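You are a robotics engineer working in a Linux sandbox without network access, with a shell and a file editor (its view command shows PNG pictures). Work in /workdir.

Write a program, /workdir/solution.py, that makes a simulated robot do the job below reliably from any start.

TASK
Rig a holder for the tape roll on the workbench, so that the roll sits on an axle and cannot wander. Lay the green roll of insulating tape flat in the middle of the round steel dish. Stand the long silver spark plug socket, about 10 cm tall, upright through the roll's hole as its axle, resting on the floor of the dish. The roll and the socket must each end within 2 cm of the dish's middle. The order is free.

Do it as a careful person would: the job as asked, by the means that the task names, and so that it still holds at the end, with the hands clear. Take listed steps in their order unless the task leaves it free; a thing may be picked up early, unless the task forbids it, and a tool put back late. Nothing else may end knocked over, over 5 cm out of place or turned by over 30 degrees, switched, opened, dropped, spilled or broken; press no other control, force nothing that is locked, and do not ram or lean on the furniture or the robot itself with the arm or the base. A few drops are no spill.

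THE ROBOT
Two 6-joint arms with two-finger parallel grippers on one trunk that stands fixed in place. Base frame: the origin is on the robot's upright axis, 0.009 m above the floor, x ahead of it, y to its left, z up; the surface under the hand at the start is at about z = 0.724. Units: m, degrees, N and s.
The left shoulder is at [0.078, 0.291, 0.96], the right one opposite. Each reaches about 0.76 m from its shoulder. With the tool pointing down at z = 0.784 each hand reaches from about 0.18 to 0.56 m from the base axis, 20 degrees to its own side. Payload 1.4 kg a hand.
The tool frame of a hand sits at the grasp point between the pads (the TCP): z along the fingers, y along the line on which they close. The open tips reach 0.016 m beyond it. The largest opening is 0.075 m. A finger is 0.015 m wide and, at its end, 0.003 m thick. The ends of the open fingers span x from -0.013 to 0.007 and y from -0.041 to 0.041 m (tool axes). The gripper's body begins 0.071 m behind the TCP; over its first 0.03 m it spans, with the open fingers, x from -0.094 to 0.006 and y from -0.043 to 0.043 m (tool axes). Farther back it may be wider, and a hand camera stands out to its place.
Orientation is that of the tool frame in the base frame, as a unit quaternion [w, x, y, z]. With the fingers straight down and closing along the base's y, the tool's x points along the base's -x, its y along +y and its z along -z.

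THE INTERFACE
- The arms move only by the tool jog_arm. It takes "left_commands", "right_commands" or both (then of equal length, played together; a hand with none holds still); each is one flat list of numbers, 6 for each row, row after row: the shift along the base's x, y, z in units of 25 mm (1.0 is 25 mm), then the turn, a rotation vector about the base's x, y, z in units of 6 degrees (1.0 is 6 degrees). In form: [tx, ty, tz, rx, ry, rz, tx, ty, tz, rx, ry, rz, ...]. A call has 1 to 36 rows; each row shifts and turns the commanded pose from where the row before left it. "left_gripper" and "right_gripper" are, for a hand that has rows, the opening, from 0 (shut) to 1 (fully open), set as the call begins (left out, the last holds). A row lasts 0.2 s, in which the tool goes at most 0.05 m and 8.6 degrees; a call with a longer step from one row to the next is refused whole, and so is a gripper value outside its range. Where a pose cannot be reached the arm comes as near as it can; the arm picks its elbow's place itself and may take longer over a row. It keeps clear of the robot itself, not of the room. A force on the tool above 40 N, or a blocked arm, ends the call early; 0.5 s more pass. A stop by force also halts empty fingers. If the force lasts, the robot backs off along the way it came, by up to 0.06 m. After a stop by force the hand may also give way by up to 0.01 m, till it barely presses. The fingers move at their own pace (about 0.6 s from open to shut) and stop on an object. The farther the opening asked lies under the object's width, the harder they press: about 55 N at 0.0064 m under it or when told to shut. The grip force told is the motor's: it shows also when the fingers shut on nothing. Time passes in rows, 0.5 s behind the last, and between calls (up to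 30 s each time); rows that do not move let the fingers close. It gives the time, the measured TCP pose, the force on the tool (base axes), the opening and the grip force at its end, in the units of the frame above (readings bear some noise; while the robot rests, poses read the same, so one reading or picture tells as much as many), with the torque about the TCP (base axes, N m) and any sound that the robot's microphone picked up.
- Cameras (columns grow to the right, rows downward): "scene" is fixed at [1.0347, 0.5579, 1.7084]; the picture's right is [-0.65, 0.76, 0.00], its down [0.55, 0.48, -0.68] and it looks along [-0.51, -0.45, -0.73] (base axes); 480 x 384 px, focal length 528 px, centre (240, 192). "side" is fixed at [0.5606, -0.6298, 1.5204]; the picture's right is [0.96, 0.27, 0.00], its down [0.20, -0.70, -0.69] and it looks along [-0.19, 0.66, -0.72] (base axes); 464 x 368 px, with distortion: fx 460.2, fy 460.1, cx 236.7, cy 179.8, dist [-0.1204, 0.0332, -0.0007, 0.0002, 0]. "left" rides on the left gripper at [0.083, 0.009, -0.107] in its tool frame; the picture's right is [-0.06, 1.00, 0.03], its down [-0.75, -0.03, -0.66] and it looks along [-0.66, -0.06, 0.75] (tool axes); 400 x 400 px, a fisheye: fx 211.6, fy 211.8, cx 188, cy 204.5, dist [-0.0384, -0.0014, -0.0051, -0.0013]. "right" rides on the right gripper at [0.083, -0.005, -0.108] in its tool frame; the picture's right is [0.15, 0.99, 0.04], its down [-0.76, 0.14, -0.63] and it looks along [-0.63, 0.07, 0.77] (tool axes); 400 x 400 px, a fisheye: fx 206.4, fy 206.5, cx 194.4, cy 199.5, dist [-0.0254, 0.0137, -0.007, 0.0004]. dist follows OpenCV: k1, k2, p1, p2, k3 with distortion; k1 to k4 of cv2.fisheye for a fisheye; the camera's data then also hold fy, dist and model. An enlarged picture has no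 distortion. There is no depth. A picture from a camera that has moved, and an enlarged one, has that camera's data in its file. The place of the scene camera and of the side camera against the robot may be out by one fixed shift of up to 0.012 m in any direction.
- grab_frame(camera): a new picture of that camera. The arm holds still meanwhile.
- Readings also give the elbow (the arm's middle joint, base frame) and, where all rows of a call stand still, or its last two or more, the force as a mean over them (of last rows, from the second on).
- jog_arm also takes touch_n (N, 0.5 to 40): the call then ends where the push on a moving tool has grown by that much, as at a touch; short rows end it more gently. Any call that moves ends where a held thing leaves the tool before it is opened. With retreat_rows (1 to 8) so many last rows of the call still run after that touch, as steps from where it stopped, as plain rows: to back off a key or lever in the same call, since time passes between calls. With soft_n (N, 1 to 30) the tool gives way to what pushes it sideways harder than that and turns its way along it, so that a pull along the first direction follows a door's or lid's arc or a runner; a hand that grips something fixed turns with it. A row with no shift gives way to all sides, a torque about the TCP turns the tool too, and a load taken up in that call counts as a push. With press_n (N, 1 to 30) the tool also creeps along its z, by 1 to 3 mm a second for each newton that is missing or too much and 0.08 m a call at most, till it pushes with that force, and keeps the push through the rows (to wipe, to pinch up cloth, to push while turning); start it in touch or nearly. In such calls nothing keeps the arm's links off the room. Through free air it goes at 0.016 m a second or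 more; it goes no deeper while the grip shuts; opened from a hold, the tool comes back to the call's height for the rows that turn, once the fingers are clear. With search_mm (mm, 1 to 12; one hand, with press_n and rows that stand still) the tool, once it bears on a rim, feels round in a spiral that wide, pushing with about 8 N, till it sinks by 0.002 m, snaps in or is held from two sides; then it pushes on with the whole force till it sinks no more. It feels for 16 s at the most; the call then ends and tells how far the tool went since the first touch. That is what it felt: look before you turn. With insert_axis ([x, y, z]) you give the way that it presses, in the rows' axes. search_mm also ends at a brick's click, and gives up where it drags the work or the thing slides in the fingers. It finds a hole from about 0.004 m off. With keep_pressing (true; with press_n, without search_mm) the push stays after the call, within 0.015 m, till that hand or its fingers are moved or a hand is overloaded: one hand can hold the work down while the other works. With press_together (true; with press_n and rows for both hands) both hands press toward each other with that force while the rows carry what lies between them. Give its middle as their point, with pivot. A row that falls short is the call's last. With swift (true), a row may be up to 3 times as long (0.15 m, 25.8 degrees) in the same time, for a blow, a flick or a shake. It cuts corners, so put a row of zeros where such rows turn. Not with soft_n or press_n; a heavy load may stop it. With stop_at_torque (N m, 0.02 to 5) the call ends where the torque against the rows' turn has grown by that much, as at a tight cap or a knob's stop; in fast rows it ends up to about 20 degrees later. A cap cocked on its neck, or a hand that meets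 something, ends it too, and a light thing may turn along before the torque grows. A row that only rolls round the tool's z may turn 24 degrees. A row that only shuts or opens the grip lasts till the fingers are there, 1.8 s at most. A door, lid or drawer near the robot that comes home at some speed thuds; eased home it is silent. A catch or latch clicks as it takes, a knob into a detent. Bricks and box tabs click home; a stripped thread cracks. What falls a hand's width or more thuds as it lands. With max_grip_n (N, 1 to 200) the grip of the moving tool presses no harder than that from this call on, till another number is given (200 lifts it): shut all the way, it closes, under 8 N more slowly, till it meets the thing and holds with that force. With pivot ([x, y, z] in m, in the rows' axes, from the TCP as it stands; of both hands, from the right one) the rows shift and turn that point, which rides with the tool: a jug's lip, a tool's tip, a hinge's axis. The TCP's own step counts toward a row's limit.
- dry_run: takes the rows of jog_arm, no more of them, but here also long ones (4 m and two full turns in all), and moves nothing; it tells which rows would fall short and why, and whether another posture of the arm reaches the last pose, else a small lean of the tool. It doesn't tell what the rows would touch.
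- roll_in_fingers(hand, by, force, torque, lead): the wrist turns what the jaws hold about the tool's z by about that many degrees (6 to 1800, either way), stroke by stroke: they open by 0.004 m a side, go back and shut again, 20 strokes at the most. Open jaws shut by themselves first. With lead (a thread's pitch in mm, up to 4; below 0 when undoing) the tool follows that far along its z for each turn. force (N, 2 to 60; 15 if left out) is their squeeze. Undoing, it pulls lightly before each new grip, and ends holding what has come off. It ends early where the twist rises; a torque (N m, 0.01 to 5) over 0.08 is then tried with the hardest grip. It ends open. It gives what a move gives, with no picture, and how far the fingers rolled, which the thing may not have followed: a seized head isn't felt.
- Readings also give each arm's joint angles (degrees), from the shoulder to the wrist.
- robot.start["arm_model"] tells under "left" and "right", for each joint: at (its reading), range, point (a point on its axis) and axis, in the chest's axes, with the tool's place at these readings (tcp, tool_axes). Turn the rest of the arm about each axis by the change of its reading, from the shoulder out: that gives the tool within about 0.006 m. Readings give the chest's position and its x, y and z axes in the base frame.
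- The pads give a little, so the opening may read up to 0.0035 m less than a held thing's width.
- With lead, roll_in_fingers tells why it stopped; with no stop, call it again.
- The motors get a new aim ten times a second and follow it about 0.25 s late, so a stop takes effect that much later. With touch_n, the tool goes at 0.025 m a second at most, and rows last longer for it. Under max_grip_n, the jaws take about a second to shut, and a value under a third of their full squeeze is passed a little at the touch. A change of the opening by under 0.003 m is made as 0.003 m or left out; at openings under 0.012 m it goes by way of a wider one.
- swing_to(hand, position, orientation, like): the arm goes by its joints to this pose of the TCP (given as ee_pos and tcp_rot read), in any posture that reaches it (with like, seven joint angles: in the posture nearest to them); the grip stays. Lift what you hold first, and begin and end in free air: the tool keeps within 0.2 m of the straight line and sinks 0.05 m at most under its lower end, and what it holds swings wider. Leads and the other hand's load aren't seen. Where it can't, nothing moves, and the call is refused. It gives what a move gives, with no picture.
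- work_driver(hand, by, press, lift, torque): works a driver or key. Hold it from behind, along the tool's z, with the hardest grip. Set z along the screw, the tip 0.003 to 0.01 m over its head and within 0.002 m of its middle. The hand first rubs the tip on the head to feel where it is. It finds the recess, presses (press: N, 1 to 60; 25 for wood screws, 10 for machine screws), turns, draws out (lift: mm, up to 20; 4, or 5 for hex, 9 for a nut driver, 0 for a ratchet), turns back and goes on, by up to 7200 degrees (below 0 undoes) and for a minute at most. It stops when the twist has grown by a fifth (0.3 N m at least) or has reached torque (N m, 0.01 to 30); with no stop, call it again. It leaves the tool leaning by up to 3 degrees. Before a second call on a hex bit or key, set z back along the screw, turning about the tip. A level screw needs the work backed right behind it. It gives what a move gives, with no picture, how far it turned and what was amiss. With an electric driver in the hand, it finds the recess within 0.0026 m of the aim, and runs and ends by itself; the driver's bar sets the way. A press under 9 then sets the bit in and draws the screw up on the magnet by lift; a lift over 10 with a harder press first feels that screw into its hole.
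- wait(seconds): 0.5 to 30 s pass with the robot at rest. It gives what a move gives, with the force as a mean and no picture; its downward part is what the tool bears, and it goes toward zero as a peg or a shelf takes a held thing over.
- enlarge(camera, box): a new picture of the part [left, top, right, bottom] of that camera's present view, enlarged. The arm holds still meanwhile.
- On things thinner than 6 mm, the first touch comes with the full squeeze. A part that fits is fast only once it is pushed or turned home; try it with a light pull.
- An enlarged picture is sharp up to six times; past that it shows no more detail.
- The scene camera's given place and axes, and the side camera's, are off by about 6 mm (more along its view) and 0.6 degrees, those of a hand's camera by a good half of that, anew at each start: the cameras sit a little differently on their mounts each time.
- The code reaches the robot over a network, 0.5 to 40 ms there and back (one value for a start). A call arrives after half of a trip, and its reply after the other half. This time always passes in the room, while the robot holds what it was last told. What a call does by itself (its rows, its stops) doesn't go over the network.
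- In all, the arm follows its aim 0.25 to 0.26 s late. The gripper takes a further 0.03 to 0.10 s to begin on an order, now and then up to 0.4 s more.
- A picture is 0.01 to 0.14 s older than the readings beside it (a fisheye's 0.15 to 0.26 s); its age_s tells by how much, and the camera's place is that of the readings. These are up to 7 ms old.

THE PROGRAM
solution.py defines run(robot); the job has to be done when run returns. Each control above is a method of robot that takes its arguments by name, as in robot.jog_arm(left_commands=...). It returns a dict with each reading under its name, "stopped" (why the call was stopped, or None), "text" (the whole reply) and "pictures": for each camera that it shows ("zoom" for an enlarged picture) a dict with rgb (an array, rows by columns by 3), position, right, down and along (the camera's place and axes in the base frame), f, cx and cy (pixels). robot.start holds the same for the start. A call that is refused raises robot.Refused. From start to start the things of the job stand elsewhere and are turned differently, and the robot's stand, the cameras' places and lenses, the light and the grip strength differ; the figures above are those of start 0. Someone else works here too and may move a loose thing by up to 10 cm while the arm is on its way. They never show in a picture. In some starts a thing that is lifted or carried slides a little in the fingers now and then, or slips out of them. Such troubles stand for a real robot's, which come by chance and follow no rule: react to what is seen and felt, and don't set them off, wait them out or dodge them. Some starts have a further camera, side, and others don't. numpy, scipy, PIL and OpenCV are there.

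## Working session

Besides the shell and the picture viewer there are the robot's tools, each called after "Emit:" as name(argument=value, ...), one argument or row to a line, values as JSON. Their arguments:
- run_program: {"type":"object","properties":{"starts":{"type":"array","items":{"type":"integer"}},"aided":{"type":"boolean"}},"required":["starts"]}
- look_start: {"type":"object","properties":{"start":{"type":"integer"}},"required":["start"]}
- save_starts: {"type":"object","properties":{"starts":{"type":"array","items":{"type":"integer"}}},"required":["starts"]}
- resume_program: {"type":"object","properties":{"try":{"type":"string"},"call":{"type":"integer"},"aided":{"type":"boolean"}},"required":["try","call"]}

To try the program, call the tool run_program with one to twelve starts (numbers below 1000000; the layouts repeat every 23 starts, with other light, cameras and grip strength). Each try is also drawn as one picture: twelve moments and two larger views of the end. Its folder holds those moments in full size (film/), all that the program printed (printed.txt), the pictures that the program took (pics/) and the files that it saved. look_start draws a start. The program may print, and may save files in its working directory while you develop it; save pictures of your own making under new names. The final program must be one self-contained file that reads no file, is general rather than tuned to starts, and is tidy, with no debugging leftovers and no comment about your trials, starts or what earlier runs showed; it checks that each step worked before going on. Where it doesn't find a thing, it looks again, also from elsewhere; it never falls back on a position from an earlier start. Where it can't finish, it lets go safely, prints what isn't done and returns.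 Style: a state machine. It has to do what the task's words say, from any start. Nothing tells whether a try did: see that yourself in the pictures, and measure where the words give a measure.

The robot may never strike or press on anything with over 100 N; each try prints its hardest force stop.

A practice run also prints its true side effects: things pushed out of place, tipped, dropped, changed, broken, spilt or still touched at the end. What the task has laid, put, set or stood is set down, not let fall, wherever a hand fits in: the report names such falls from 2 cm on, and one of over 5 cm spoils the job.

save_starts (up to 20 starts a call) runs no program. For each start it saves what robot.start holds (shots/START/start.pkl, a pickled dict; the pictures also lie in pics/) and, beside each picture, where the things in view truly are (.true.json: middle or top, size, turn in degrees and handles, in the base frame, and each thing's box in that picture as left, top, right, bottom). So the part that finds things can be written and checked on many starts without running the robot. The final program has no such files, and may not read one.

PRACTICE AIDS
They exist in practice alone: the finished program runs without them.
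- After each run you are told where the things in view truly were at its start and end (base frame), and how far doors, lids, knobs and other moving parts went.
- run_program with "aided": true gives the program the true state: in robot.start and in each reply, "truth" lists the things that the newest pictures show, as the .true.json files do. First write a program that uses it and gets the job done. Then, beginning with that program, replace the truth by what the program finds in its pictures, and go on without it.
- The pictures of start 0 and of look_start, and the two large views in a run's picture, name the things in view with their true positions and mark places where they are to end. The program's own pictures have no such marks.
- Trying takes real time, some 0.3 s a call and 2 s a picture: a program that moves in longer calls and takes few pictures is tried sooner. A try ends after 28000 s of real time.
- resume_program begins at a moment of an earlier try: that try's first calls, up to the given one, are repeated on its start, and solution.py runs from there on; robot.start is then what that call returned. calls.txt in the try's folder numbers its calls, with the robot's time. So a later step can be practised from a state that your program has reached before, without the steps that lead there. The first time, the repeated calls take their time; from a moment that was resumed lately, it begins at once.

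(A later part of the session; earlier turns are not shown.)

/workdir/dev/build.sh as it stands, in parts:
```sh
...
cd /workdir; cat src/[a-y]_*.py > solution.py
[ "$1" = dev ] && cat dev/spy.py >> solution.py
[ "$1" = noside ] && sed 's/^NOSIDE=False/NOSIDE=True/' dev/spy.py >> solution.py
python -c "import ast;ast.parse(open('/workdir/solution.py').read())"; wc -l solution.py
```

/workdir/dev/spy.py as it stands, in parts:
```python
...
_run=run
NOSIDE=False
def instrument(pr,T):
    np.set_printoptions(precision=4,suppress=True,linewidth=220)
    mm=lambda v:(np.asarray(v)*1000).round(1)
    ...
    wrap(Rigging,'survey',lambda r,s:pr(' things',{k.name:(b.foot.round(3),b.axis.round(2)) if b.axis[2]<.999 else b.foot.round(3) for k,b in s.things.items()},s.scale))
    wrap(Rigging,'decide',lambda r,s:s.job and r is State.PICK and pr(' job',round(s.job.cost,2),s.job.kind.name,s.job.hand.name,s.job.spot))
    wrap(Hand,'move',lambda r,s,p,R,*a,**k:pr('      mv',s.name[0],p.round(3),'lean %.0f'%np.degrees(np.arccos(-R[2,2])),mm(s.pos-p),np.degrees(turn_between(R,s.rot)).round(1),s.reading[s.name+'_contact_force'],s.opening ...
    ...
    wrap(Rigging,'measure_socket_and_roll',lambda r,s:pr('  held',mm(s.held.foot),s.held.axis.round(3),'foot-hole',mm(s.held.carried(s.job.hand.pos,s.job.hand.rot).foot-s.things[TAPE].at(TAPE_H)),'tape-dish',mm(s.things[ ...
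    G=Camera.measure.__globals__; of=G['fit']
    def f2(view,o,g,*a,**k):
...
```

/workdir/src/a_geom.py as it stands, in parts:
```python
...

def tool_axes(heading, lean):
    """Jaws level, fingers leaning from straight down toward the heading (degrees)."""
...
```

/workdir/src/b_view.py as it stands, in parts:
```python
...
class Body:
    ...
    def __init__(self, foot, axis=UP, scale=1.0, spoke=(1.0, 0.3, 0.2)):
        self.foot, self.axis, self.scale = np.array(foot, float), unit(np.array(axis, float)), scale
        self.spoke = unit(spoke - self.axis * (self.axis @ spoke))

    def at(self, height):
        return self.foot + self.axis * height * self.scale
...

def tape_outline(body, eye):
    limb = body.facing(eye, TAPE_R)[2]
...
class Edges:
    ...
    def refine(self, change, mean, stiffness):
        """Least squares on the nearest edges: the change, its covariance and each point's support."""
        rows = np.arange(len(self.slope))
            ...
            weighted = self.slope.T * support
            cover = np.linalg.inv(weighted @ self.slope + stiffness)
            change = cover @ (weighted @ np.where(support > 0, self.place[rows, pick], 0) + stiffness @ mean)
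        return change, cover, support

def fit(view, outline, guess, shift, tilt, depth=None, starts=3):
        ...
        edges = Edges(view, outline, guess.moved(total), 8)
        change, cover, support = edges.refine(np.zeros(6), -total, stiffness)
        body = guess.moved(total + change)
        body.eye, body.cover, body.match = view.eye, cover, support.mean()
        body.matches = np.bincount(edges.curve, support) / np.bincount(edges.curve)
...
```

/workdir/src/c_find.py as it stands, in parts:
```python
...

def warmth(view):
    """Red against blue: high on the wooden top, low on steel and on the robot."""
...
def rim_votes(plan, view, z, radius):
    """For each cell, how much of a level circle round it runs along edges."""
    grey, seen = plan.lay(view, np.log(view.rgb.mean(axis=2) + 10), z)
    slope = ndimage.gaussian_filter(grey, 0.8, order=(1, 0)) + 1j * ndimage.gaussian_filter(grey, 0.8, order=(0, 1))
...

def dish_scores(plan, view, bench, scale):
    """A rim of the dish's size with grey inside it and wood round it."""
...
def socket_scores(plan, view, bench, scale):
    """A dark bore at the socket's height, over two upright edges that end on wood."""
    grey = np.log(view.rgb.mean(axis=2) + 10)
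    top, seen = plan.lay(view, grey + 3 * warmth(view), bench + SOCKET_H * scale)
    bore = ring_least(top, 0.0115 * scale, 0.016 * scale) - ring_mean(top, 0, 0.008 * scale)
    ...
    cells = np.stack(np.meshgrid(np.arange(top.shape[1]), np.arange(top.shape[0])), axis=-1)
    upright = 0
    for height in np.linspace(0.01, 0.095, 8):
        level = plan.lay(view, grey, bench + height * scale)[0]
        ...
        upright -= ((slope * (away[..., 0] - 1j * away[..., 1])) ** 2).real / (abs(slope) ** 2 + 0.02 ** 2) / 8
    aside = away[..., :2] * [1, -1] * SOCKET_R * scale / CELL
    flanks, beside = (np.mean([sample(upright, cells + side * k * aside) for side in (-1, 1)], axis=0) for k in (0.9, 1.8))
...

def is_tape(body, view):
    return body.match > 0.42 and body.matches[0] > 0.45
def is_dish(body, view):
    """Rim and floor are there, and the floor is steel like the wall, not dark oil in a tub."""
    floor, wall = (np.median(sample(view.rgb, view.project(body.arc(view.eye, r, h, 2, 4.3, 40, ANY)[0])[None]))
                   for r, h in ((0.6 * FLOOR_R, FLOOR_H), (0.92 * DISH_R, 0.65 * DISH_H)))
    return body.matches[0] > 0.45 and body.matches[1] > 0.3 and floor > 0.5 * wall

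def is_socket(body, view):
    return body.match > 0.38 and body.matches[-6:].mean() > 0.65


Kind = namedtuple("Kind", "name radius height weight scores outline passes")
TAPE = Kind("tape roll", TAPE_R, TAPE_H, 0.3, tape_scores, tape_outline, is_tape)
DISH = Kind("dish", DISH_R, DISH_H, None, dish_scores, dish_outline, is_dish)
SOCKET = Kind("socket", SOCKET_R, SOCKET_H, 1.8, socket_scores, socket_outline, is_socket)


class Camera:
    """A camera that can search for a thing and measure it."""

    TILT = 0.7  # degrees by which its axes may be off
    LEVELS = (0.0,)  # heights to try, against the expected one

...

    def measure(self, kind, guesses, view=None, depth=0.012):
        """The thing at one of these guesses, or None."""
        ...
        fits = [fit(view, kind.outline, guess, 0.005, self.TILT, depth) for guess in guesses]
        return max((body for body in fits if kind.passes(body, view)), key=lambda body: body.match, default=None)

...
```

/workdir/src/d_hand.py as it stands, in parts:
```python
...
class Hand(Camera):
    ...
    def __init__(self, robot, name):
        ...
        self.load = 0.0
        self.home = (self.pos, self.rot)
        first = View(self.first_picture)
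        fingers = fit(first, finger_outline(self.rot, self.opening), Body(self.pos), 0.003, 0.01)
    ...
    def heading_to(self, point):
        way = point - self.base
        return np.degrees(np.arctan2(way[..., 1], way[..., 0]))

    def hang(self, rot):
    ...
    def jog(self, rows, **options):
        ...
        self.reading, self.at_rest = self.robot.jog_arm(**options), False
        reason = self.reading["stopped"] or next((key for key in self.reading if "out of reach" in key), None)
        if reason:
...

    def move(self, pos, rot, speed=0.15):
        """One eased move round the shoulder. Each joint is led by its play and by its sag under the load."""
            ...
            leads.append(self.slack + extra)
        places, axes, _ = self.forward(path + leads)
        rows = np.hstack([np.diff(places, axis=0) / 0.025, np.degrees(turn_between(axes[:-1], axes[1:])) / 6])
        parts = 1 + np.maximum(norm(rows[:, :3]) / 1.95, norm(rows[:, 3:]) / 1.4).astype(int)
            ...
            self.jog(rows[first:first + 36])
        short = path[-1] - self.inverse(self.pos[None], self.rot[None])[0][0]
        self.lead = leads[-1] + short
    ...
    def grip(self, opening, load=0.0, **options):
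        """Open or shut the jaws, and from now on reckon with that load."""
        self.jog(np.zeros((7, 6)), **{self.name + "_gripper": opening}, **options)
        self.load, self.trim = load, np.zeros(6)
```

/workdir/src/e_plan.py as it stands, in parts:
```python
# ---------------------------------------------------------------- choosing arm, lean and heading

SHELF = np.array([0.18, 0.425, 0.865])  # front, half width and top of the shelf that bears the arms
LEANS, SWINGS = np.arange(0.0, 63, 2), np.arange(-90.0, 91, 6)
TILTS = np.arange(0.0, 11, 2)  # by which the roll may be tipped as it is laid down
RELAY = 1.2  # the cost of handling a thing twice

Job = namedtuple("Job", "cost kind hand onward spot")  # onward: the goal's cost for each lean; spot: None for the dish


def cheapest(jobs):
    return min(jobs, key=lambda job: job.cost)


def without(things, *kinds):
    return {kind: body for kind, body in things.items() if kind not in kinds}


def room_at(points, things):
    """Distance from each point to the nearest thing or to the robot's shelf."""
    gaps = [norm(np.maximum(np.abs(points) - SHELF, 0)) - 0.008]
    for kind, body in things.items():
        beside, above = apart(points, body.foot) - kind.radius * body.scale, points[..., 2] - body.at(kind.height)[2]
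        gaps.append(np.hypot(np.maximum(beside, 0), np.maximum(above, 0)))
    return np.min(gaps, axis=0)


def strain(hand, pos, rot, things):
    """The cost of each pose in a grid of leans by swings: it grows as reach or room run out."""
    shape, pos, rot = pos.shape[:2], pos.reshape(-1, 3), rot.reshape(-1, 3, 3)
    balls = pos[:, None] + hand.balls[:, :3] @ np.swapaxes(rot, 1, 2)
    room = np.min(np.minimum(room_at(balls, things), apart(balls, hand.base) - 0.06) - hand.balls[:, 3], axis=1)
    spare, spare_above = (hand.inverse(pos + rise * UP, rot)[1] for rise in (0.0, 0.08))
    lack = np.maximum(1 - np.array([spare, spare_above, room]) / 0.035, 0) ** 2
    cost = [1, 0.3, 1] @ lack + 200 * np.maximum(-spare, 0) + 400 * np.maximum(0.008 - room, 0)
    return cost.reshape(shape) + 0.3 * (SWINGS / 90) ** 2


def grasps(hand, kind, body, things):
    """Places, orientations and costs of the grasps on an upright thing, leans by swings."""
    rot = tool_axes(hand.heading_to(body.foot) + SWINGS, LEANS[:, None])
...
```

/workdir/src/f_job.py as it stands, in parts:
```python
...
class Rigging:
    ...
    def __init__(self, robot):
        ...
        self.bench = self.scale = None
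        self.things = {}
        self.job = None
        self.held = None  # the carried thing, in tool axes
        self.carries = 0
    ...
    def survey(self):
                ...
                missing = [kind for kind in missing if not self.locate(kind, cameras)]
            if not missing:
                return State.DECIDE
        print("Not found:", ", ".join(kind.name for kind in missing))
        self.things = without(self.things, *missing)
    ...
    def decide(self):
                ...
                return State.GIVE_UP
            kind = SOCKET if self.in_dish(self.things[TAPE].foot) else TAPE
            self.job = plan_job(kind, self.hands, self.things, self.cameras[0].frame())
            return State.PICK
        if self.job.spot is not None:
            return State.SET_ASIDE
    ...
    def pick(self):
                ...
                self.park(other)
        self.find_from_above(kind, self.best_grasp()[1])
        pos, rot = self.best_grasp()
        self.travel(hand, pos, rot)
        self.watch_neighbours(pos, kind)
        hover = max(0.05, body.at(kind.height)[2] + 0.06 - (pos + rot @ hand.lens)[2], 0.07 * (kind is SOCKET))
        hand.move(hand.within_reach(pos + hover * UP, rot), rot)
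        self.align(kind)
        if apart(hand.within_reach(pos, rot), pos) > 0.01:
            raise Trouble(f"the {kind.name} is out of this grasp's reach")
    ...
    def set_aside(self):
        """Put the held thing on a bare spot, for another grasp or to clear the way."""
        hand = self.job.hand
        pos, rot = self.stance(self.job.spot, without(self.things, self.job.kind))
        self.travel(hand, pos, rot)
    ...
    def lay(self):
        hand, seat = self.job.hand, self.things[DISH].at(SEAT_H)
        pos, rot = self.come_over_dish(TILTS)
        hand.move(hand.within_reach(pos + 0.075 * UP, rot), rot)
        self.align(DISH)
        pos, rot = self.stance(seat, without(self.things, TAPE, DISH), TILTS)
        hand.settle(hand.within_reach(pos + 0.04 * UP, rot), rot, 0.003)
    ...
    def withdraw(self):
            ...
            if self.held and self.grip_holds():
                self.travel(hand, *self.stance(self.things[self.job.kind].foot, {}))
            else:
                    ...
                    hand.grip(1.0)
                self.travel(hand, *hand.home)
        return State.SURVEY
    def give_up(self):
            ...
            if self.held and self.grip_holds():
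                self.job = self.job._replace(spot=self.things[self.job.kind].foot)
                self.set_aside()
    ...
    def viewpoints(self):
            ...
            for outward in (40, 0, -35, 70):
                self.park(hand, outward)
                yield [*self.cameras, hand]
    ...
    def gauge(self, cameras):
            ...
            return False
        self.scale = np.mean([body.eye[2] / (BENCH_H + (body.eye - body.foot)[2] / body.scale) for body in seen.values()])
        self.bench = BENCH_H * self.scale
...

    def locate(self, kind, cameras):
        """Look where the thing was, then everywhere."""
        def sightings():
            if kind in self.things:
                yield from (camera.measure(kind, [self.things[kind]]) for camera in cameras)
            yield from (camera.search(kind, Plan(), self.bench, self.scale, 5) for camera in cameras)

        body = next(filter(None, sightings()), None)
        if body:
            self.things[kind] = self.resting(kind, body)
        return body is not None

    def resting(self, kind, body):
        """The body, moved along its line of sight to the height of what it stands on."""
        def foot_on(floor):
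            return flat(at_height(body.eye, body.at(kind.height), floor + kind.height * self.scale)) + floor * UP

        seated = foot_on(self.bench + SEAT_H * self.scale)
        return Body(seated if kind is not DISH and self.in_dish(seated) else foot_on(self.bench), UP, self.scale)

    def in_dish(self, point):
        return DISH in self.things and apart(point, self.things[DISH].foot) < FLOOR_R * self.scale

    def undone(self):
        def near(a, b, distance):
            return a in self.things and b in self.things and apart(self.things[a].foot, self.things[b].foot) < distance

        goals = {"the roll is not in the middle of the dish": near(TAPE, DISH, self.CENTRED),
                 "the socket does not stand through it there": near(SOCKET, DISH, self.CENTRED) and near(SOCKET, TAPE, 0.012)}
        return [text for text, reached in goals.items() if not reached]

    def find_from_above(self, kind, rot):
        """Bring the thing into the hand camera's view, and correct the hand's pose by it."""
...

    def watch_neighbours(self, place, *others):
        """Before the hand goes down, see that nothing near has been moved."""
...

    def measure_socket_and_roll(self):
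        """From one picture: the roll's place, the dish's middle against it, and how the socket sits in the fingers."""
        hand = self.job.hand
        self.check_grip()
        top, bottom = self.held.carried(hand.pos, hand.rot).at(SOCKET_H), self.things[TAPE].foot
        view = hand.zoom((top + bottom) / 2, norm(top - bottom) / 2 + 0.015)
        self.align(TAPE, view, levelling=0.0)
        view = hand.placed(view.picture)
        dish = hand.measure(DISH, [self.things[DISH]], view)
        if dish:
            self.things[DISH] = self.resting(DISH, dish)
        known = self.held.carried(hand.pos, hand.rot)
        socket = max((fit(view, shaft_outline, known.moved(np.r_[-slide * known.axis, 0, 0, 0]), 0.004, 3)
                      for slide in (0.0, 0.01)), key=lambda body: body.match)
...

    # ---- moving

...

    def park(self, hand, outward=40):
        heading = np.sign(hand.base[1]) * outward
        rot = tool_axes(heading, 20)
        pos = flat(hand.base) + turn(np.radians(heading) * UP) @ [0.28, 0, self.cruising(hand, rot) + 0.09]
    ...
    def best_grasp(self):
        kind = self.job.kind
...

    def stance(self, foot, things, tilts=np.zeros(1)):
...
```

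```bash
cd /workdir && cp -r src /tmp/src_v1 && python - <<'E'
def sub(s,a,b,n=1):
    assert s.count(a)>=1,a
    return s.replace(a,b)
def between(s,a,b,new):
    i=s.index(a); j=s.index(b,i) if b else len(s)
    return s[:i]+new+s[j:]
# geometry
p='src/a_geom.py'; s=open(p).read()
s=sub(s,'''def tool_axes(heading, lean):''','''def heading_of(v):
    return np.degrees(np.arctan2(v[..., 1], v[..., 0]))


def compass(count):
    """Level directions, evenly spread."""
    return turned(UP, np.arange(count) * 2 * np.pi / count, [1.0, 0.0, 0.0])


def lean_against(axis):
    """The fingers' lean (degrees) against an axis that is given in tool axes."""
    return np.degrees(np.arctan2(-axis[0], -axis[2]))


def tool_axes(heading, lean):''')
open(p,'w').write(s)

p='src/b_view.py'; s=open(p).read()
s=sub(s,'''        self.spoke = unit(spoke - self.axis * (self.axis @ spoke))
''','''        self.spoke = unit(spoke - self.axis * (self.axis @ spoke))
        self.upright = self.axis[2] > 0.7
''')
s=sub(s,'''def tape_outline(body, eye):''','''def lying_socket(place, axis, scale):
    """The socket on its side, with its middle over that place on the bench."""
    return Body(place + scale * (SOCKET_R * UP - SOCKET_H / 2 * axis), axis, scale)


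def tape_outline(body, eye):''')
s=sub(s,"body.eye, body.cover, body.match = view.eye, cover, support.mean()","body.view, body.match = view, support.mean()")
s=sub(s,"change, cover, support = edges.refine(np.zeros(6), -total, stiffness)","change, support = edges.refine(np.zeros(6), -total, stiffness)")
s=sub(s,"the change, its covariance and each point's support","the change and each point's support")
s=sub(s,'''            cover = np.linalg.inv(weighted @ self.slope + stiffness)
            change = cover @ (weighted @ np.where(support > 0, self.place[rows, pick], 0) + stiffness @ mean)
        return change, cover, support''','''            pull = weighted @ np.where(support > 0, self.place[rows, pick], 0) + stiffness @ mean
            change = np.linalg.solve(weighted @ self.slope + stiffness, pull)
        return change, support''')
open(p,'w').write(s)

p='src/c_find.py'; s=open(p).read()
s=sub(s,'''def warmth(view):''','''def bar_mean(image, axis, length, width, shift=0.0):
    """The mean over a bar on the plan that is shifted along its axis."""
    steps = np.arange(-int((length / 2 + abs(shift) + width) / CELL), int((length / 2 + abs(shift) + width) / CELL) + 1) * CELL
    place = (steps[:, None] + 1j * steps) * (axis[0] - 1j * axis[1]) - shift
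    weights = (abs(place.real) < length / 2) & (abs(place.imag) < width / 2)
    return cv2.filter2D(image, -1, weights / weights.sum())


def grain(image, faint):
    """Edges as complex numbers: twice their normal's angle, and a strength that tends to 1 above the faint."""
    slope = ndimage.gaussian_filter(image, 0.75, order=(1, 0)) + 1j * ndimage.gaussian_filter(image, 0.75, order=(0, 1))
    return slope ** 2 / (abs(slope) ** 2 + faint ** 2)


def running_along(edges, way):
    return -(edges * (way[..., 0] - 1j * way[..., 1]) ** 2).real


def lightness(view):
    return np.log(view.rgb.mean(axis=2) + 10)


def warmth(view):''')
s=between(s,'''    grey, seen = plan.lay(view, np.log(view.rgb.mean(axis=2) + 10), z)''','def dish_scores','''    grey, seen = plan.lay(view, lightness(view), z)
    edges = seen * grain(grey, 0.05)
    weights, angle = ring_kernel(radius - 0.003, radius + 0.003)
    return (cv2.filter2D(edges.real, -1, weights * np.cos(2 * angle))
            + cv2.filter2D(edges.imag, -1, weights * np.sin(2 * angle)))


''')
s=sub(s,"    grey = np.log(view.rgb.mean(axis=2) + 10)\n","    grey = lightness(view)\n")
s=between(s,"    upright = 0\n","    aside = away",'''    upright = np.mean([running_along(grain(plan.lay(view, grey, bench + height * scale)[0], 0.02), away)
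                       for height in np.linspace(0.01, 0.095, 8)], axis=0)
''')
s=sub(s,"def is_tape(body, view):",'''def fallen_scores(plan, view, bench, scale, axis):
    """A grey bar of the socket's size, with edges along it that end where it ends."""
    (grey, seen), (warm, _) = (plan.lay(view, image, bench + SOCKET_R * scale) for image in (lightness(view), warmth(view)))
    streaks = running_along(grain(grey, 0.1), axis)
    length, width = SOCKET_H * scale, 2.4 * SOCKET_R * scale
    halves = np.minimum(*(bar_mean(streaks, axis, length / 2, width, side * length / 4) for side in (-1, 1)))
    beyond = sum(bar_mean(streaks, axis, 0.04, width, side * (length / 2 + 0.02)) for side in (-1, 1))
    wood = ring_mean(warm, 0.03, 0.07)
    greyer = wood - bar_mean(warm, axis, length, width / 2)
    return seen * np.maximum(halves - 0.6 * beyond, 0) * np.clip(0.3 + greyer / 0.05, 0, 1) * np.clip(wood / 0.05, 0.1, 1)


def is_tape(body, view):''')
s=sub(s,'''    return body.match > 0.38 and body.matches[-6:].mean() > 0.65
''','''    return body.match > 0.38 and body.match + body.matches[-6:].mean() > 0.98


def is_fallen(body, view):
    return body.match > 0.5 and body.matches[2:].min() > 0.35


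def bore_foremost(body):
    """The fallen socket's ends, square drive first and wide bore last; None if neither faces the camera."""
    view, ends = body.view, [0, SOCKET_H]
    for height, outward in zip(ends, (-body.axis, body.axis)):
        if unit(view.eye - body.at(height)) @ outward > 0.2:
            middle, ring = (np.median(sample(view.rgb, view.project(body.arc(view.eye, r, height, -3, 3, 30, ANY)[0])[None]))
                            for r in (0.2 * BORE_R, 0.78 * BORE_R))
            is_bore = ring + 8 < 1.5 * (middle + 8)
            return [body.at(end) for end in (ends if is_bore == (height > 0) else ends[::-1])]
    return None
''')
s=sub(s,'''socket_scores, socket_outline, is_socket)
''','''socket_scores, socket_outline, is_socket)
FALLEN = SOCKET._replace(scores=fallen_scores, outline=shaft_outline, passes=is_fallen)


def mark(kind, body):
    """The point of a thing that a camera places best."""
    return body.at(kind.height if body.upright else kind.height / 2)
''')
s=between(s,"    def measure(self, kind",None,'''    def measure(self, kind, guesses, depth=0.012):
        """The thing at one of these guesses, or None."""
        view = self.zoom(guesses[0].at(kind.height / 2), np.hypot(kind.radius, kind.height / 2) + 0.025)
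        kind, shift, tilt = (kind, 0.005, self.TILT) if guesses[0].upright else (FALLEN, 0.008, 4.0)
        fits = [fit(view, kind.outline, guess, shift, tilt, depth) for guess in guesses]
        return max((body for body in fits if kind.passes(body, view)), key=lambda body: body.match, default=None)

    def search(self, kind, plan, floor, scale, tries, depth=0.012):
        """The thing at one of the likeliest places of the plan, or None."""
        view, ranked = self.frame(), []
        for z in np.add(floor, self.LEVELS):
            if kind is FALLEN:
                ranked += [(score, lying_socket(place + z * UP, axis, scale)) for axis in compass(24)[:12]
                           for score, place in plan.peaks(kind.scores(plan, view, z, scale, axis), 0.05, tries)]
            else:
                ranked += [(score, Body(place + z * UP, UP, scale))
                           for score, place in plan.peaks(kind.scores(plan, view, z, scale), 0.03 + kind.radius, tries)]
        guesses = [guess for _, guess in sorted(ranked, key=lambda entry: -entry[0])]
        for _ in range(tries):
            if not guesses:
                break
            first = mark(kind, guesses[0])
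            alike = [g for g in guesses if norm(at_height(view.eye, mark(kind, g), first[2]) - first) < kind.radius]
            body = self.measure(kind, alike[:4], depth)
            if body:
                return body
            guesses = [g for g in guesses if g not in alike]
        return None


''')
s=s.replace("(body, view):","(body):").replace("kind.passes(body, view)","kind.passes(body)")
s=between(s,"    floor, wall = (np.median(sample","    return body.matches[0] > 0.45 and body.matches[1]",'''    floor, wall = shade(body, 0.6 * FLOOR_R, FLOOR_H, 2, 4.3), shade(body, 0.92 * DISH_R, 0.65 * DISH_H, 2, 4.3)
''')
s=sub(s,"def is_tape(body):",'''def shade(body, radius, height, start=-3.0, end=3.0):
    """The brightness along an arc of a body that was seen."""
    return np.median(sample(body.view.rgb, body.view.project(body.arc(body.view.eye, radius, height, start, end, 40, ANY)[0])[None]))


def is_tape(body):''')
s=between(s,"def bore_foremost","Kind = namedtuple",'''def ends_of(body):
    """The fallen socket's ends: the one with the square drive, then the one with the wide bore. None if neither shows."""
    ends = [0, SOCKET_H]
    for height, outward in zip(ends, (-body.axis, body.axis)):
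        if unit(body.view.eye - body.at(height)) @ outward > 0.2:
            wide = shade(body, 0.78 * BORE_R, height) + 8 < 1.5 * (shade(body, 0.2 * BORE_R, height) + 8)
            return [body.at(end) for end in (ends if wide == (height > 0) else ends[::-1])]
    return None


''')
open(p,'w').write(s)

p='src/d_hand.py'; s=open(p).read()
s=sub(s,"        self.home = (self.pos, self.rot)\n","        self.home = self.heading_to(self.pos)\n")
s=sub(s,'''        way = point - self.base
        return np.degrees(np.arctan2(way[..., 1], way[..., 0]))
''','''        return heading_of(point - self.base)
''')
s=between(s,"        reason = self.reading[\"stopped\"]","    def move(",'''        if self.reading["stopped"]:
            self.lead, self.slack, self.trim = np.zeros((3, 6))
            raise Trouble(self.reading["stopped"])

''')
s=sub(s,'''        places, axes, _ = self.forward(path + leads)
''','''        places, axes, _ = self.forward(np.clip(path + leads, self.limits[:, 0] + 0.02, self.limits[:, 1] - 0.02))
''')
s=sub(s,'''        short = path[-1] - self.inverse''','''        if norm(pos - self.pos) > 0.05:
            raise Trouble(f"the {self.name} arm has stopped short")
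        short = path[-1] - self.inverse''')
s=sub(s,'''        self.jog(np.zeros((7, 6)), **{self.name + "_gripper": opening}, **options)
        self.load, self.trim = load, np.zeros(6)
''','''        self.load, self.trim = load, np.zeros(6)
        self.jog(np.zeros((7, 6)), **{self.name + "_gripper": opening}, **options)
''')
open(p,'w').write(s)

open('src/e_plan.py','w').write('''# ---------------------------------------------------------------- choosing arm, lean and heading

SHELF = np.array([0.18, 0.425, 0.865])  # front, half width and top of the shelf that bears the arms
LEANS = np.arange(0.0, 63, 2)  # of the fingers against a thing's axis
ANY_LEANS = np.arange(-138.0, 139, 4)  # the same, for standing a fallen socket up
SWINGS = np.arange(-90.0, 91, 6)  # of the hand's heading against the arm's
TILTS = np.arange(0.0, 11, 2)  # by which the roll may be tipped as it is laid down
RELAY = 1.2  # the cost of handling a thing twice

# A carry. onward: the goal's cost for each of the leans; aside: the pose on the bench, or None for the dish.
Job = namedtuple("Job", "cost kind hand leans onward aside")


def cheapest(jobs):
    return min(jobs, key=lambda job: job.cost)


def without(things, *kinds):
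    return {kind: body for kind, body in things.items() if kind not in kinds}


def room_at(points, things):
    """Distance from each point to the nearest thing or to the robot's shelf."""
    gaps = [norm(np.maximum(np.abs(points) - SHELF, 0)) - 0.008]
    for kind, body in things.items():
        way = points - body.at(kind.height / 2)
        along = way @ body.axis
        beside = norm(way - along[..., None] * body.axis) - kind.radius * body.scale
        gaps.append(np.hypot(np.maximum(beside, 0), np.maximum(np.abs(along) - kind.height / 2 * body.scale, 0)))
    return np.min(gaps, axis=0)


def strain(hand, pos, rot, things):
    """The cost of each pose in a grid of leans by swings: it grows as reach or room run out."""
    shape, pos, rot = pos.shape[:2], pos.reshape(-1, 3), rot.reshape(-1, 3, 3)
    balls = pos[:, None] + hand.balls[:, :3] @ np.swapaxes(rot, 1, 2)
    room = np.min(np.minimum(room_at(balls, things), apart(balls, hand.base) - 0.06) - hand.balls[:, 3], axis=1)
    spare, spare_above = (hand.inverse(pos + rise * UP, rot)[1] for rise in (0.0, 0.08))
    lack = np.maximum(1 - np.array([spare, spare_above, room]) / 0.035, 0) ** 2
    swing = angle_about(UP, np.cross(UP, pos - hand.base), rot[..., 1])
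    cost = [1, 0.3, 1] @ lack + 200 * np.maximum(-spare, 0) + 400 * np.maximum(0.008 - room, 0) + 0.12 * swing ** 2
    return cost.reshape(shape)


def holds(hand, body, leans):
    """The hand's orientations, leans by swings, that have level jaws across the thing's axis."""
    if body.upright:
        return tool_axes(hand.heading_to(body.foot) + SWINGS, leans[:, None])
    return tool_axes(heading_of(body.axis) + 180 * (leans < 0), leans - 90 * np.sign(leans))[:, None]


def grasps(hand, kind, body, things, leans):
    """Places, orientations and costs of the grasps on a thing, leans by swings."""
    rot = holds(hand, body, leans)
    if kind is SOCKET and body.upright:
        pos = body.at(SOCKET_H - 0.022) - flat(0.004 * rot[..., 2])
        awkward = np.maximum(np.abs(leans[:, None] - 8) - 58, 0) ** 2 / 20
    else:
        height = hand.hang(rot) + 0.004
        ground = body.foot if kind is TAPE else body.at(SOCKET_H - 0.022) - SOCKET_R * body.scale * UP
        pos = ground + height[..., None] * UP - flat(0.008 * rot[..., 2]) * (kind is TAPE)
        tips = height + rot[..., 2, :] @ [0.006, 0, 0.014] - 0.012 * np.maximum(rot[..., 2, 0], 0)
        awkward = (np.maximum(tips - 0.005, 0) / (0.005 if kind is TAPE else 0.003)) ** 2
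    ease = 0.15 * np.minimum(((leans[:, None] - 28) / 30) ** 2, 2)
    return pos, rot, strain(hand, pos, rot, without(things, kind)) + awkward + ease


class Planner:
    """Finds the next carry on the cheapest way to the goal. Costs are tables of hands by leans."""

    def __init__(self, hands, things, view, corners):
        self.hands, self.things = hands, things
        a, b, c = corners
        self.spots = np.array([a + flat(u * (b - a) + v * (c - a)) / 8 + [ahead, 0, 0]
                               for u in range(9) for v in range(9 - u) for ahead in (0.0, 0.06)])
        disc = np.vstack([radius * compass(12) for radius in (0.015, 0.03, 0.045, 0.06)])
        warm = sample(warmth(view), view.project(self.spots[:, None] + disc))
        self.clutter = np.mean(warm < 0.4 * np.median(warm), axis=1)

    def free_spots(self, kind, radius):
        """Places between those where the things stood, each with a cost for what is not seen to be bare wood."""
        free = room_at(self.spots, without(self.things, kind)) > radius
        return zip(self.spots[free], 3 * self.clutter[free])

    def costs(self, kind, body, things, leans=LEANS):
        return np.array([grasps(hand, kind, body, things, leans)[2].min(axis=1) for hand in self.hands])

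    def dish_costs(self, kind, things):
        dish = things[DISH]
        costs = self.costs(kind, Body(dish.at(SEAT_H), UP, dish.scale), without(things, DISH, TAPE))
        if kind is SOCKET:
            return costs
        return np.min([[np.interp(LEANS + tilt, LEANS, row) + 0.06 * tilt for row in costs] for tilt in TILTS], axis=0)

    def carry(self, kind, starts, ends, aside=None, rest=0.0, leans=LEANS):
        return cheapest(Job(np.min(a + b) + rest, kind, hand, leans, b, aside) for hand, a, b in zip(self.hands, starts, ends))

    def direct(self, kind, things):
        return self.carry(kind, self.costs(kind, things[kind], things), self.dish_costs(kind, things))

    def at_best(self, kind, things):
        relayed = self.costs(kind, things[kind], things).min() + RELAY + self.dish_costs(kind, things).min()
        return min(self.direct(kind, things).cost, relayed)

    def detours(self, kind, rest):
        """Carries of a thing to each free spot, with the cost of the rest of the work from there."""
        starts = self.costs(kind, self.things[kind], self.things)
        for spot, clutter in self.free_spots(kind, kind.radius + 0.03):
            aside = Body(spot, UP, self.things[kind].scale)
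            then = {**self.things, kind: aside}
            yield self.carry(kind, starts, self.costs(kind, aside, then), aside, RELAY + clutter + rest(then))

    def toward_dish(self, kind):
        """Straight there, by way of a spot for another hand or grasp, or after moving the socket out of the way."""
        best = self.direct(kind, self.things)
        if best.cost > RELAY:
            best = cheapest([best, *self.detours(kind, lambda then: self.direct(kind, then).cost)])
        if kind is TAPE and best.cost > self.at_best(kind, without(self.things, SOCKET)) + 2 * RELAY:
            best = cheapest([best, *self.detours(SOCKET, lambda then: self.at_best(kind, then) + RELAY)])
        return best

    def rightings(self):
        """Carries that stand the fallen socket up, or that first turn it on the bench so that a hand can."""
        def costs(body):
            return self.costs(SOCKET, body, self.things, ANY_LEANS)

        starts, scale = costs(self.things[SOCKET]), self.things[SOCKET].scale
        for spot, clutter in self.free_spots(SOCKET, 0.065):
            stood = Body(spot, UP, scale)
            ends, rest = costs(stood), clutter + self.direct(SOCKET, {**self.things, SOCKET: stood}).cost
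            yield self.carry(SOCKET, starts, ends, stood, rest, ANY_LEANS)
            for axis in compass(8):
                laid = lying_socket(spot, axis, scale)
                halfway = costs(laid)
                yield self.carry(SOCKET, starts, halfway, laid, RELAY + np.min(halfway + ends) + rest, ANY_LEANS)


''')

p='src/f_job.py'; s=open(p).read()
s=sub(s,"        self.things = {}\n","        self.things = {}\n        self.corners = None  # where the things first stood\n")
s=sub(s,'''            if not missing:
                return State.DECIDE''','''            if not missing:
                self.corners = self.corners or [self.things[kind].foot for kind in (DISH, TAPE, SOCKET)]
                return State.DECIDE''')
s=between(s,"            kind = SOCKET if self.in_dish","            return State.PICK",'''            planner = Planner(self.hands, self.things, self.cameras[0].frame(), self.corners)
            if self.things[SOCKET].upright:
                self.job = planner.toward_dish(SOCKET if self.in_dish(self.things[TAPE].foot) else TAPE)
            else:
                self.job = cheapest(planner.rightings())
''')
s=s.replace("self.job.spot is not None","self.job.aside")
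s=sub(s,'''        self.find_from_above(kind, self.best_grasp()[1])
''','''        rot = self.best_grasp()[1]
        self.find_from_above(kind, rot @ turn([0, np.radians(max(lean_against(rot[2]) - 35, 0)), 0]))
''')
s=between(s,"        hover = max(0.05","        self.align(kind)\n",'''        hover = max(0.05 if kind is TAPE else 0.07, body.at(kind.height)[2] + 0.06 - (pos + rot @ hand.lens)[2])
        hand.move(hand.within_reach(self.drawn_back(kind, pos + hover * UP, rot, 45), rot), rot)
''')
s=sub(s,"self.stance(self.job.spot,","self.stance(self.job.aside,")
s=sub(s,"        hand, seat = self.job.hand, self.things[DISH].at(SEAT_H)\n","        hand = self.job.hand\n")
s=sub(s,"pos, rot = self.stance(seat, without(self.things, TAPE, DISH), TILTS)","pos, rot = self.stance(self.seat(), without(self.things, TAPE, DISH), TILTS)")
s=sub(s,"self.stance(self.things[self.job.kind].foot, {})","self.stance(self.things[self.job.kind], {})")
s=sub(s,"self.travel(hand, *hand.home)","self.park(hand, hand.home)")
s=s.replace("_replace(spot=self.things[self.job.kind].foot)","_replace(aside=self.things[self.job.kind])")
s=sub(s,"self.park(hand, outward)","self.park(hand, np.sign(hand.base[1]) * outward)")
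s=sub(s,'''    def park(self, hand, outward=40):
        heading = np.sign(hand.base[1]) * outward
''','''    def park(self, hand, heading=None):
        """Hold the hand high and near its shoulder; by default turned outward."""
        if heading is None:
            heading = np.sign(hand.base[1]) * 40
''')
s=s.replace("body.eye","body.view.eye")
s=between(s,"    def locate(self","    def in_dish",'''    def locate(self, kind, cameras):
        """Look where the thing was, then everywhere; the socket may also have fallen over."""
        def sightings():
            if kind in self.things:
                yield from (camera.measure(kind, [self.things[kind]]) for camera in cameras)
            for guise in (SOCKET, FALLEN) if kind is SOCKET else (kind,):
                yield from (camera.search(guise, Plan(), self.bench, self.scale, 5) for camera in cameras)

        body = next(filter(None, (self.resting(kind, seen) for seen in sightings() if seen)), None)
        if body:
            self.things[kind] = body
        return body is not None

    def resting(self, kind, body):
        """The body, moved along its line of sight to the height of what it rests on."""
        def foot_on(floor):
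            return flat(at_height(body.view.eye, body.at(kind.height), floor + kind.height * self.scale)) + floor * UP

        if body.upright:
            seated = foot_on(self.bench + SEAT_H * self.scale)
            return Body(seated if kind is not DISH and self.in_dish(seated) else foot_on(self.bench), UP, self.scale)
        if not ends_of(body):
            return None
        foot, top = (flat(at_height(body.view.eye, end, self.bench + SOCKET_R * self.scale)) for end in ends_of(body))
        return lying_socket((foot + top) / 2 + self.bench * UP, unit(top - foot), self.scale)

    def seat(self):
        return Body(self.things[DISH].at(SEAT_H), UP, self.scale)

''')
s=sub(s,'''        def near(a, b, distance):
            return a in self.things and b in self.things and apart(self.things[a].foot, self.things[b].foot) < distance
''','''        feet = {kind: body.foot for kind, body in self.things.items() if body.upright}

        def near(a, b, distance):
            return a in feet and b in feet and apart(feet[a], feet[b]) < distance
''')
s=between(s,"    def find_from_above","    def watch_neighbours",'''    def drawn_back(self, kind, pos, rot, cone):
        """The place, back from this one, at which the thing is within that angle of the hand camera's axis."""
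        hand = self.job.hand
        sight = rot @ hand.lens_axes[2]
        places = pos - np.outer(np.arange(0, 0.3, 0.01), unit(flat(sight)))
        cosines = unit(self.things[kind].at(kind.height / 2) - places - rot @ hand.lens) @ sight
        return places[np.argmax(cosines > np.cos(np.radians(cone)))]

    def search_near(self, kind, tries):
        known = self.things[kind]
        plan = Plan(mark(kind, known)[:2], (0.16, 0.16))
        guise, floor = (kind, known.foot[2]) if known.upright else (FALLEN, self.bench)
        return self.job.hand.search(guise, plan, floor, self.scale, tries)

    def find_from_above(self, kind, rot):
        """Bring the thing into the hand camera's view, and correct the hand's pose by it."""
        hand = self.job.hand
        above = flat(mark(kind, self.things[kind])) + self.cruising(hand, rot) * UP
        self.travel(hand, self.drawn_back(kind, above, rot, 36), rot)
        self.correct(kind, self.search_near(kind, 2) or hand.measure(kind, [self.things[kind]]), 0.045)

    def align(self, kind, levelling=1.0):
        """Correct the hand's pose by a close look at the thing."""
        self.correct(kind, self.job.hand.measure(kind, [self.things[kind]]) or self.search_near(kind, 1), 0.022, levelling)

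    def correct(self, kind, body, leeway, levelling=1.0):
        """Make the hand's pose agree with its view of a thing whose pose is known."""
        hand, known = self.job.hand, self.things[kind]
        if not body:
            raise Trouble(f"the hand's camera does not find the {kind.name}")
        tilt = np.cross(body.axis, known.axis) * np.sign(body.axis @ known.axis)
        level = turn(tilt @ hand.rot * (0.5 if kind is SOCKET else levelling))
        error = hand.pos + hand.rot @ level @ hand.rot.T @ (mark(kind, body) - hand.pos) - mark(kind, known)
        if norm(error) > leeway or norm(tilt) > 0.25:
            raise Trouble(f"the {kind.name} is not where it was")
        hand.skew, hand.offset = hand.skew @ level, hand.offset + error

''')
s=between(s,"    def measure_socket_and_roll","    # ---- moving",'''    def measure_socket_and_roll(self):
        """See where the roll's hole is and how the socket sits in the fingers; it may have slid."""
        hand = self.job.hand
        self.check_grip()
        self.align(TAPE, levelling=0.0)
        known = self.held.carried(hand.pos, hand.rot)
        view = hand.zoom(known.at(0.4 * SOCKET_H), 0.065)
        socket = max((fit(view, shaft_outline, known.moved(np.r_[-slide * known.axis, 0, 0, 0]), 0.004, 3)
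                      for slide in (0.0, 0.01)), key=lambda body: body.match)
        if socket.match > 0.35:
            self.held = socket.gripped(hand.pos, hand.rot)

''')
s=sub(s,"grasps(self.job.hand, kind, self.things[kind], without(self.things, kind))","grasps(self.job.hand, kind, self.things[kind], self.things, self.job.leans)")
s=between(s,"    def stance(","        scraping =",'''    def stance(self, goal, things, tilts=np.zeros(1)):
        """The best pose of the hand that brings the held thing to that goal."""
        hand = self.job.hand
        rot = holds(hand, goal, lean_against(self.held.axis) + tilts)
        pos = goal.foot - rot @ self.held.foot
''')
s=sub(s,"seat, things = self.things[DISH].at(SEAT_H), without","seat, things = self.seat(), without")
s=sub(s,"self.watch_neighbours(seat, TAPE, DISH)","self.watch_neighbours(seat.foot, TAPE, DISH)")
s=sub(s,'''        self.things[self.job.kind] = Body(self.held.carried(flat(hand.pos) + pos[2] * UP, hand.rot).foot, UP, self.scale)
''','''        left = self.held.carried(flat(hand.pos) + pos[2] * UP, hand.rot)
        self.things[self.job.kind] = Body(left.foot, UP if left.upright else flat(left.axis), self.scale)
''')
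open(p,'w').write(s)

p='dev/spy.py'; s=open(p).read()
s=s.replace("s.job.spot","s.job.aside and (s.job.aside.foot.round(3),s.job.aside.axis.round(2))")
s=s.replace("NOSIDE=False\n","NOSIDE=False\nTOPPLE=False\n")
s=sub(s,"    G=Camera.measure","""    def topple(r,s,*a,**k):
        if TOPPLE and 0.02<s.opening<0.035 and not T.get('toppled'):
            T['toppled']=1; rng=np.random.default_rng(int(s.pos[0]*1e4))
            for _ in range(99):
                way=compass(36)[rng.integers(36)]; R=turn(np.cross(UP,way)*np.radians(24)); p=s.pos+(R@UP-UP)*0.078+0.006*UP
                if way[0]>-0.6+1.0*(s.pos[0]<0.4) and s.inverse(p[None],(R@s.rot)[None])[1][0]>0 and s.hang(R@s.rot)<0.06: break
            pr('TOPPLE',way); s.move(p,R@s.rot,0.03); s.grip(1.0); raise Trouble('toppled on purpose')
    wrap(Hand,'grip',topple)
    G=Camera.measure""")
open(p,'w').write(s)
p='dev/build.sh'; s=open(p).read()
s=sub(s,'python -c','''[ "$1" = topple ] && sed 's/^TOPPLE=False/TOPPLE=True/' dev/spy.py >> solution.py\npython -c''')
open(p,'w').write(s)
E
sh dev/build.sh dev; cat dev/p1.py; cat dev/common.py; python -m pyflakes solution.py 2>&1 | head
```

```text
1316 solution.py
import sys,time; sys.path.insert(0,'/workdir/dev')
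from lib import *
from multiprocessing import Pool
class R: pass
def desc(h,kind,body,things,i):
    pos,rot,c=grasps(h,kind,body,things); j=c[i].argmin(); p,r=pos[i,j],rot[i,j]
    b=p+h.balls[:,:3]@r.T; room=np.min(np.minimum(room_at(b,things),apart(b,h.base)-.06)-h.balls[:,3])
    return f"sw{SWINGS[j]:+.0f} sp{h.inverse(p[None],r[None])[1][0]*1000:.0f} rm{room*1000:.0f}"
def job(s):
    d,T=load(s); r=R(); r.start=d; H=[Hand(r,x) for x in('left','right')]; sc=tscale(T); v=View(d['pictures']['scene'])
    th={k:tbody(T[n],sc) for k,n in((TAPE,NT),(DISH,ND),(SOCKET,NS))}; out=[]; t=time.time()
    for kind in(TAPE,SOCKET):
        for n in range(5):
            j=plan_job(kind,H,th,v); i=np.argmin(pick_costs(j.hand,j.kind,th)+j.onward)
            to=Body(th[DISH].at(SEAT_H) if j.spot is None else j.spot,UP,sc)
            out.append(f"{j.kind.name[0]}{j.hand.name[0].upper()} c{j.cost:.1f} l{LEANS[i]:.0f} [{desc(j.hand,j.kind,th[j.kind],without(th,j.kind),i)}]>{'' if j.spot is None else j.spot[:2].round(2)}[{desc(j.hand,j.kind,to,without(th,j.kind,*([DISH,TAPE] if j.spot is None else [])),i)}]")
            th[j.kind]=to
            if j.spot is None: break
    return f"{s} {time.time()-t:.1f}s "+' | '.join(out)
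if __name__=='__main__':
    print('\n'.join(Pool(2).map(job,range(23))))
import pickle, json, glob, os, numpy as np
def load(s):
    d=pickle.load(open(f'/workdir/shots/{s}/start.pkl','rb'))
    T={}
    for f in glob.glob(f'/workdir/shots/{s}/pics/*.true.json'):
        cam=os.path.basename(f)[4:-10]
        for t in json.load(open(f))['things']:
            T.setdefault(t['name'],dict(t,boxes={}))['boxes'][cam]=t.get('box')
    return d,T
python3.13: No module named pyflakes
```

```bash
cd /workdir && cat > dev/p1.py <<'E'
import sys,time; sys.path.insert(0,'/workdir/dev')
from lib import *
from multiprocessing import Pool
class R: pass
def desc(h,kind,body,things,leans,i):
    pos,rot,c=grasps(h,kind,body,things,leans); j=c[i].argmin(); p,r=pos[i,j],rot[i,j]
    b=p+h.balls[:,:3]@r.T; room=np.min(np.minimum(room_at(b,things),apart(b,h.base)-.06)-h.balls[:,3])
    return f"sw{np.degrees(angle_about(UP,np.cross(UP,p-h.base),r[:,1])):+.0f} sp{h.inverse(p[None],r[None])[1][0]*1000:.0f} rm{room*1000:.0f}"
def job(a):
    s,head=a
    d,T=load(s); r=R(); r.start=d; H=[Hand(r,x) for x in('left','right')]; sc=tscale(T); v=View(d['pictures']['scene'])
    th={k:tbody(T[n],sc) for k,n in((TAPE,NT),(DISH,ND),(SOCKET,NS))}; out=[]; t=time.time(); corners=[th[k].foot for k in(DISH,TAPE,SOCKET)]
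    seat=Body(th[DISH].at(SEAT_H),UP,sc)
    if head is not None:
        ax=compass(360)[head]; th[SOCKET]=lying_socket(th[SOCKET].foot+0.06*ax,ax,sc); th[TAPE]=seat
    for kind in(TAPE,SOCKET)[head is not None:]:
        for n in range(5):
            P=Planner(H,th,v,corners); j=P.toward_dish(kind) if th[SOCKET].upright else cheapest(P.rightings())
            i=np.argmin(grasps(j.hand,j.kind,th[j.kind],th,j.leans)[2].min(axis=1)+j.onward)
            to=j.aside or seat
            out.append(f"{j.kind.name[0]}{j.hand.name[0].upper()} c{j.cost:.1f} l{j.leans[i]:.0f} [{desc(j.hand,j.kind,th[j.kind],without(th,j.kind),j.leans,i)}]>{'' if not j.aside else to.foot[:2].round(2)}{'' if to.upright else 'L%.0f'%heading_of(to.axis)}[{desc(j.hand,j.kind,to,without(th,j.kind,*([] if j.aside else [DISH,TAPE])),j.leans,i)}]")
            th[j.kind]=to
            if not j.aside or (head is not None and to.upright): break
    return f"{s} {head} {time.time()-t:.1f}s "+' | '.join(out)
if __name__=='__main__':
    A=[(s,None) for s in (1,6,11,17,18,19,21)] if len(sys.argv)<2 else [(s,(s*97)%360) for s in range(23)]
    print('\n'.join(Pool(2).map(job,A)))
E
export OMP_NUM_THREADS=1; python dev/p1.py; python dev/p1.py lying
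```

```text
1 None 0.2s tL c1.2 l54 [sw-0 sp28 rm96]>[sw+0 sp7 rm42] | sL c0.4 l62 [sw+0 sp124 rm53]>[sw+0 sp28 rm315]
6 None 0.2s tR c0.4 l52 [sw+12 sp121 rm34]>[sw-0 sp27 rm117] | sR c0.4 l62 [sw+0 sp125 rm119]>[sw+0 sp48 rm307]
11 None 4.4s tL c0.3 l18 [sw-36 sp61 rm18]>[sw+0 sp39 rm182] | sL c1.9 l0 [sw+0 sp81 rm13]>[0.43 0.46][sw+0 sp79 rm50] | sL c0.0 l28 [sw+0 sp134 rm48]>[sw-0 sp76 rm207]
17 None 5.4s tR c4.1 l28 [sw-0 sp143 rm176]>[ 0.55 -0.11][sw+0 sp84 rm57] | tL c2.9 l52 [sw-0 sp56 rm39]>[sw+0 sp-4 rm56] | sL c0.6 l62 [sw-0 sp129 rm63]>[sw-0 sp23 rm328]
18 None 3.5s tR c1.4 l44 [sw-0 sp40 rm124]>[0.6  0.01][sw+0 sp41 rm36] | tL c0.1 l48 [sw-12 sp65 rm34]>[sw-0 sp34 rm160] | sL c0.2 l52 [sw-0 sp131 rm137]>[sw-0 sp43 rm330]
19 None 4.0s tR c2.0 l52 [sw-0 sp19 rm87]>[ 0.56 -0.06][sw-30 sp119 rm33] | tL c0.1 l42 [sw-0 sp43 rm44]>[sw-0 sp93 rm235] | sL c0.4 l60 [sw-0 sp40 rm162]>[sw-0 sp146 rm242]
21 None 0.2s tL c0.4 l24 [sw-43 sp58 rm19]>[sw+0 sp38 rm203] | sL c0.1 l34 [sw-60 sp73 rm35]>[sw+0 sp65 rm212]
0 0 11.2s sL c2.3 l106 [sw+41 sp53 rm80]>[ 0.33 -0.  ]L-45[sw+3 sp75 rm99] | sR c0.5 l50 [sw-83 sp56 rm108]>[0.48 0.02][sw+0 sp154 rm60]
1 97 4.1s sL c1.3 l50 [sw+118 sp22 rm47]>[0.57 0.03][sw-0 sp111 rm52]
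2 194 7.1s sL c1.0 l-38 [sw+32 sp58 rm31]>[0.45 0.15][sw-90 sp63 rm151]
3 291 4.9s sR c1.6 l58 [sw-99 sp9 rm125]>[0.49 0.06][sw-0 sp145 rm85]
4 28 13.9s sR c6.3 l138 [sw-2 sp57 rm71]>[ 0.57 -0.1 ]L90[sw+62 sp3 rm128] | sL c2.7 l50 [sw+122 sp-1 rm17]>[0.5  0.03][sw-0 sp156 rm37]
5 125 2.3s sL c1.4 l-38 [sw-28 sp60 rm90]>[0.42 0.05][sw-90 sp33 rm45]
6 222 3.6s sL c1.0 l50 [sw-92 sp48 rm39]>[0.43 0.03][sw-0 sp131 rm115]
7 319 15.7s sR c2.6 l110 [sw+4 sp81 rm159]>[ 0.37 -0.54]L-135[sw-86 sp70 rm134] | sR c0.5 l50 [sw-86 sp59 rm151]>[ 0.51 -0.49][sw+0 sp143 rm72]
8 56 5.4s sL c12.9 l102 [sw+36 sp103 rm-13]>[0.44 0.38]L-90[sw-90 sp68 rm62] | sL c0.5 l50 [sw-90 sp74 rm80]>[0.41 0.36][sw+0 sp65 rm49]
9 153 5.8s sR c1.0 l50 [sw+104 sp26 rm36]>[0.53 0.05][sw+0 sp91 rm61]
10 250 2.5s sL c1.2 l66 [sw-70 sp30 rm86]>[0.41 0.11][sw+0 sp51 rm52]
11 347 7.2s sL c0.3 l58 [sw-19 sp53 rm97]>[0.42 0.42][sw+0 sp43 rm47]
12 84 13.9s sL c3.4 l114 [sw+77 sp34 rm29]>[0.51 0.38]L-90[sw-90 sp55 rm32] | sL c0.8 l54 [sw-90 sp40 rm100]>[0.52 0.33][sw+0 sp125 rm50]
13 181 2.0s sL c2.4 l-38 [sw+33 sp140 rm91]>[0.49 0.09][sw+90 sp12 rm33]
14 278 7.0s sR c0.6 l50 [sw-106 sp44 rm180]>[ 0.5  -0.02][sw-0 sp160 rm89]
15 15 8.0s sL c1.8 l70 [sw+5 sp19 rm61]>[0.55 0.44][sw+0 sp47 rm43]
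16 112 6.7s sL c1.0 l-38 [sw-34 sp60 rm51]>[0.38 0.03][sw+90 sp59 rm44]
17 209 5.8s sL c1.3 l50 [sw-116 sp28 rm107]>[0.59 0.04][sw-0 sp93 rm45]
18 306 12.9s sL c3.2 l118 [sw-17 sp28 rm131]>[0.5  0.06]L-135[sw-98 sp26 rm81] | sL c0.7 l50 [sw-98 sp33 rm89]>[0.55 0.08][sw-0 sp147 rm60]
19 43 16.0s sR c4.7 l118 [sw+24 sp21 rm119]>[ 0.53 -0.13]L-90[sw-101 sp18 rm133] | sR c0.7 l50 [sw-101 sp45 rm253]>[ 0.56 -0.06][sw-0 sp123 rm88]
20 140 5.0s sL c1.4 l-38 [sw-16 sp71 rm84]>[0.42 0.03][sw+90 sp38 rm89]
21 237 15.3s sL c3.2 l-122 [sw+76 sp104 rm11]>[0.41 0.38]L-90[sw+89 sp98 rm80] | sL c0.5 l50 [sw-91 sp92 rm144]>[0.41 0.44][sw+0 sp70 rm56]
22 334 11.2s sL c2.7 l138 [sw+7 sp26 rm39]>[ 0.47 -0.04]L-90[sw-45 sp50 rm78] | sR c0.7 l50 [sw-114 sp43 rm187]>[0.54 0.  ][sw+0 sp122 rm66]
```

```bash
cd /workdir && sh dev/build.sh topple
```

```text
1316 solution.py
```

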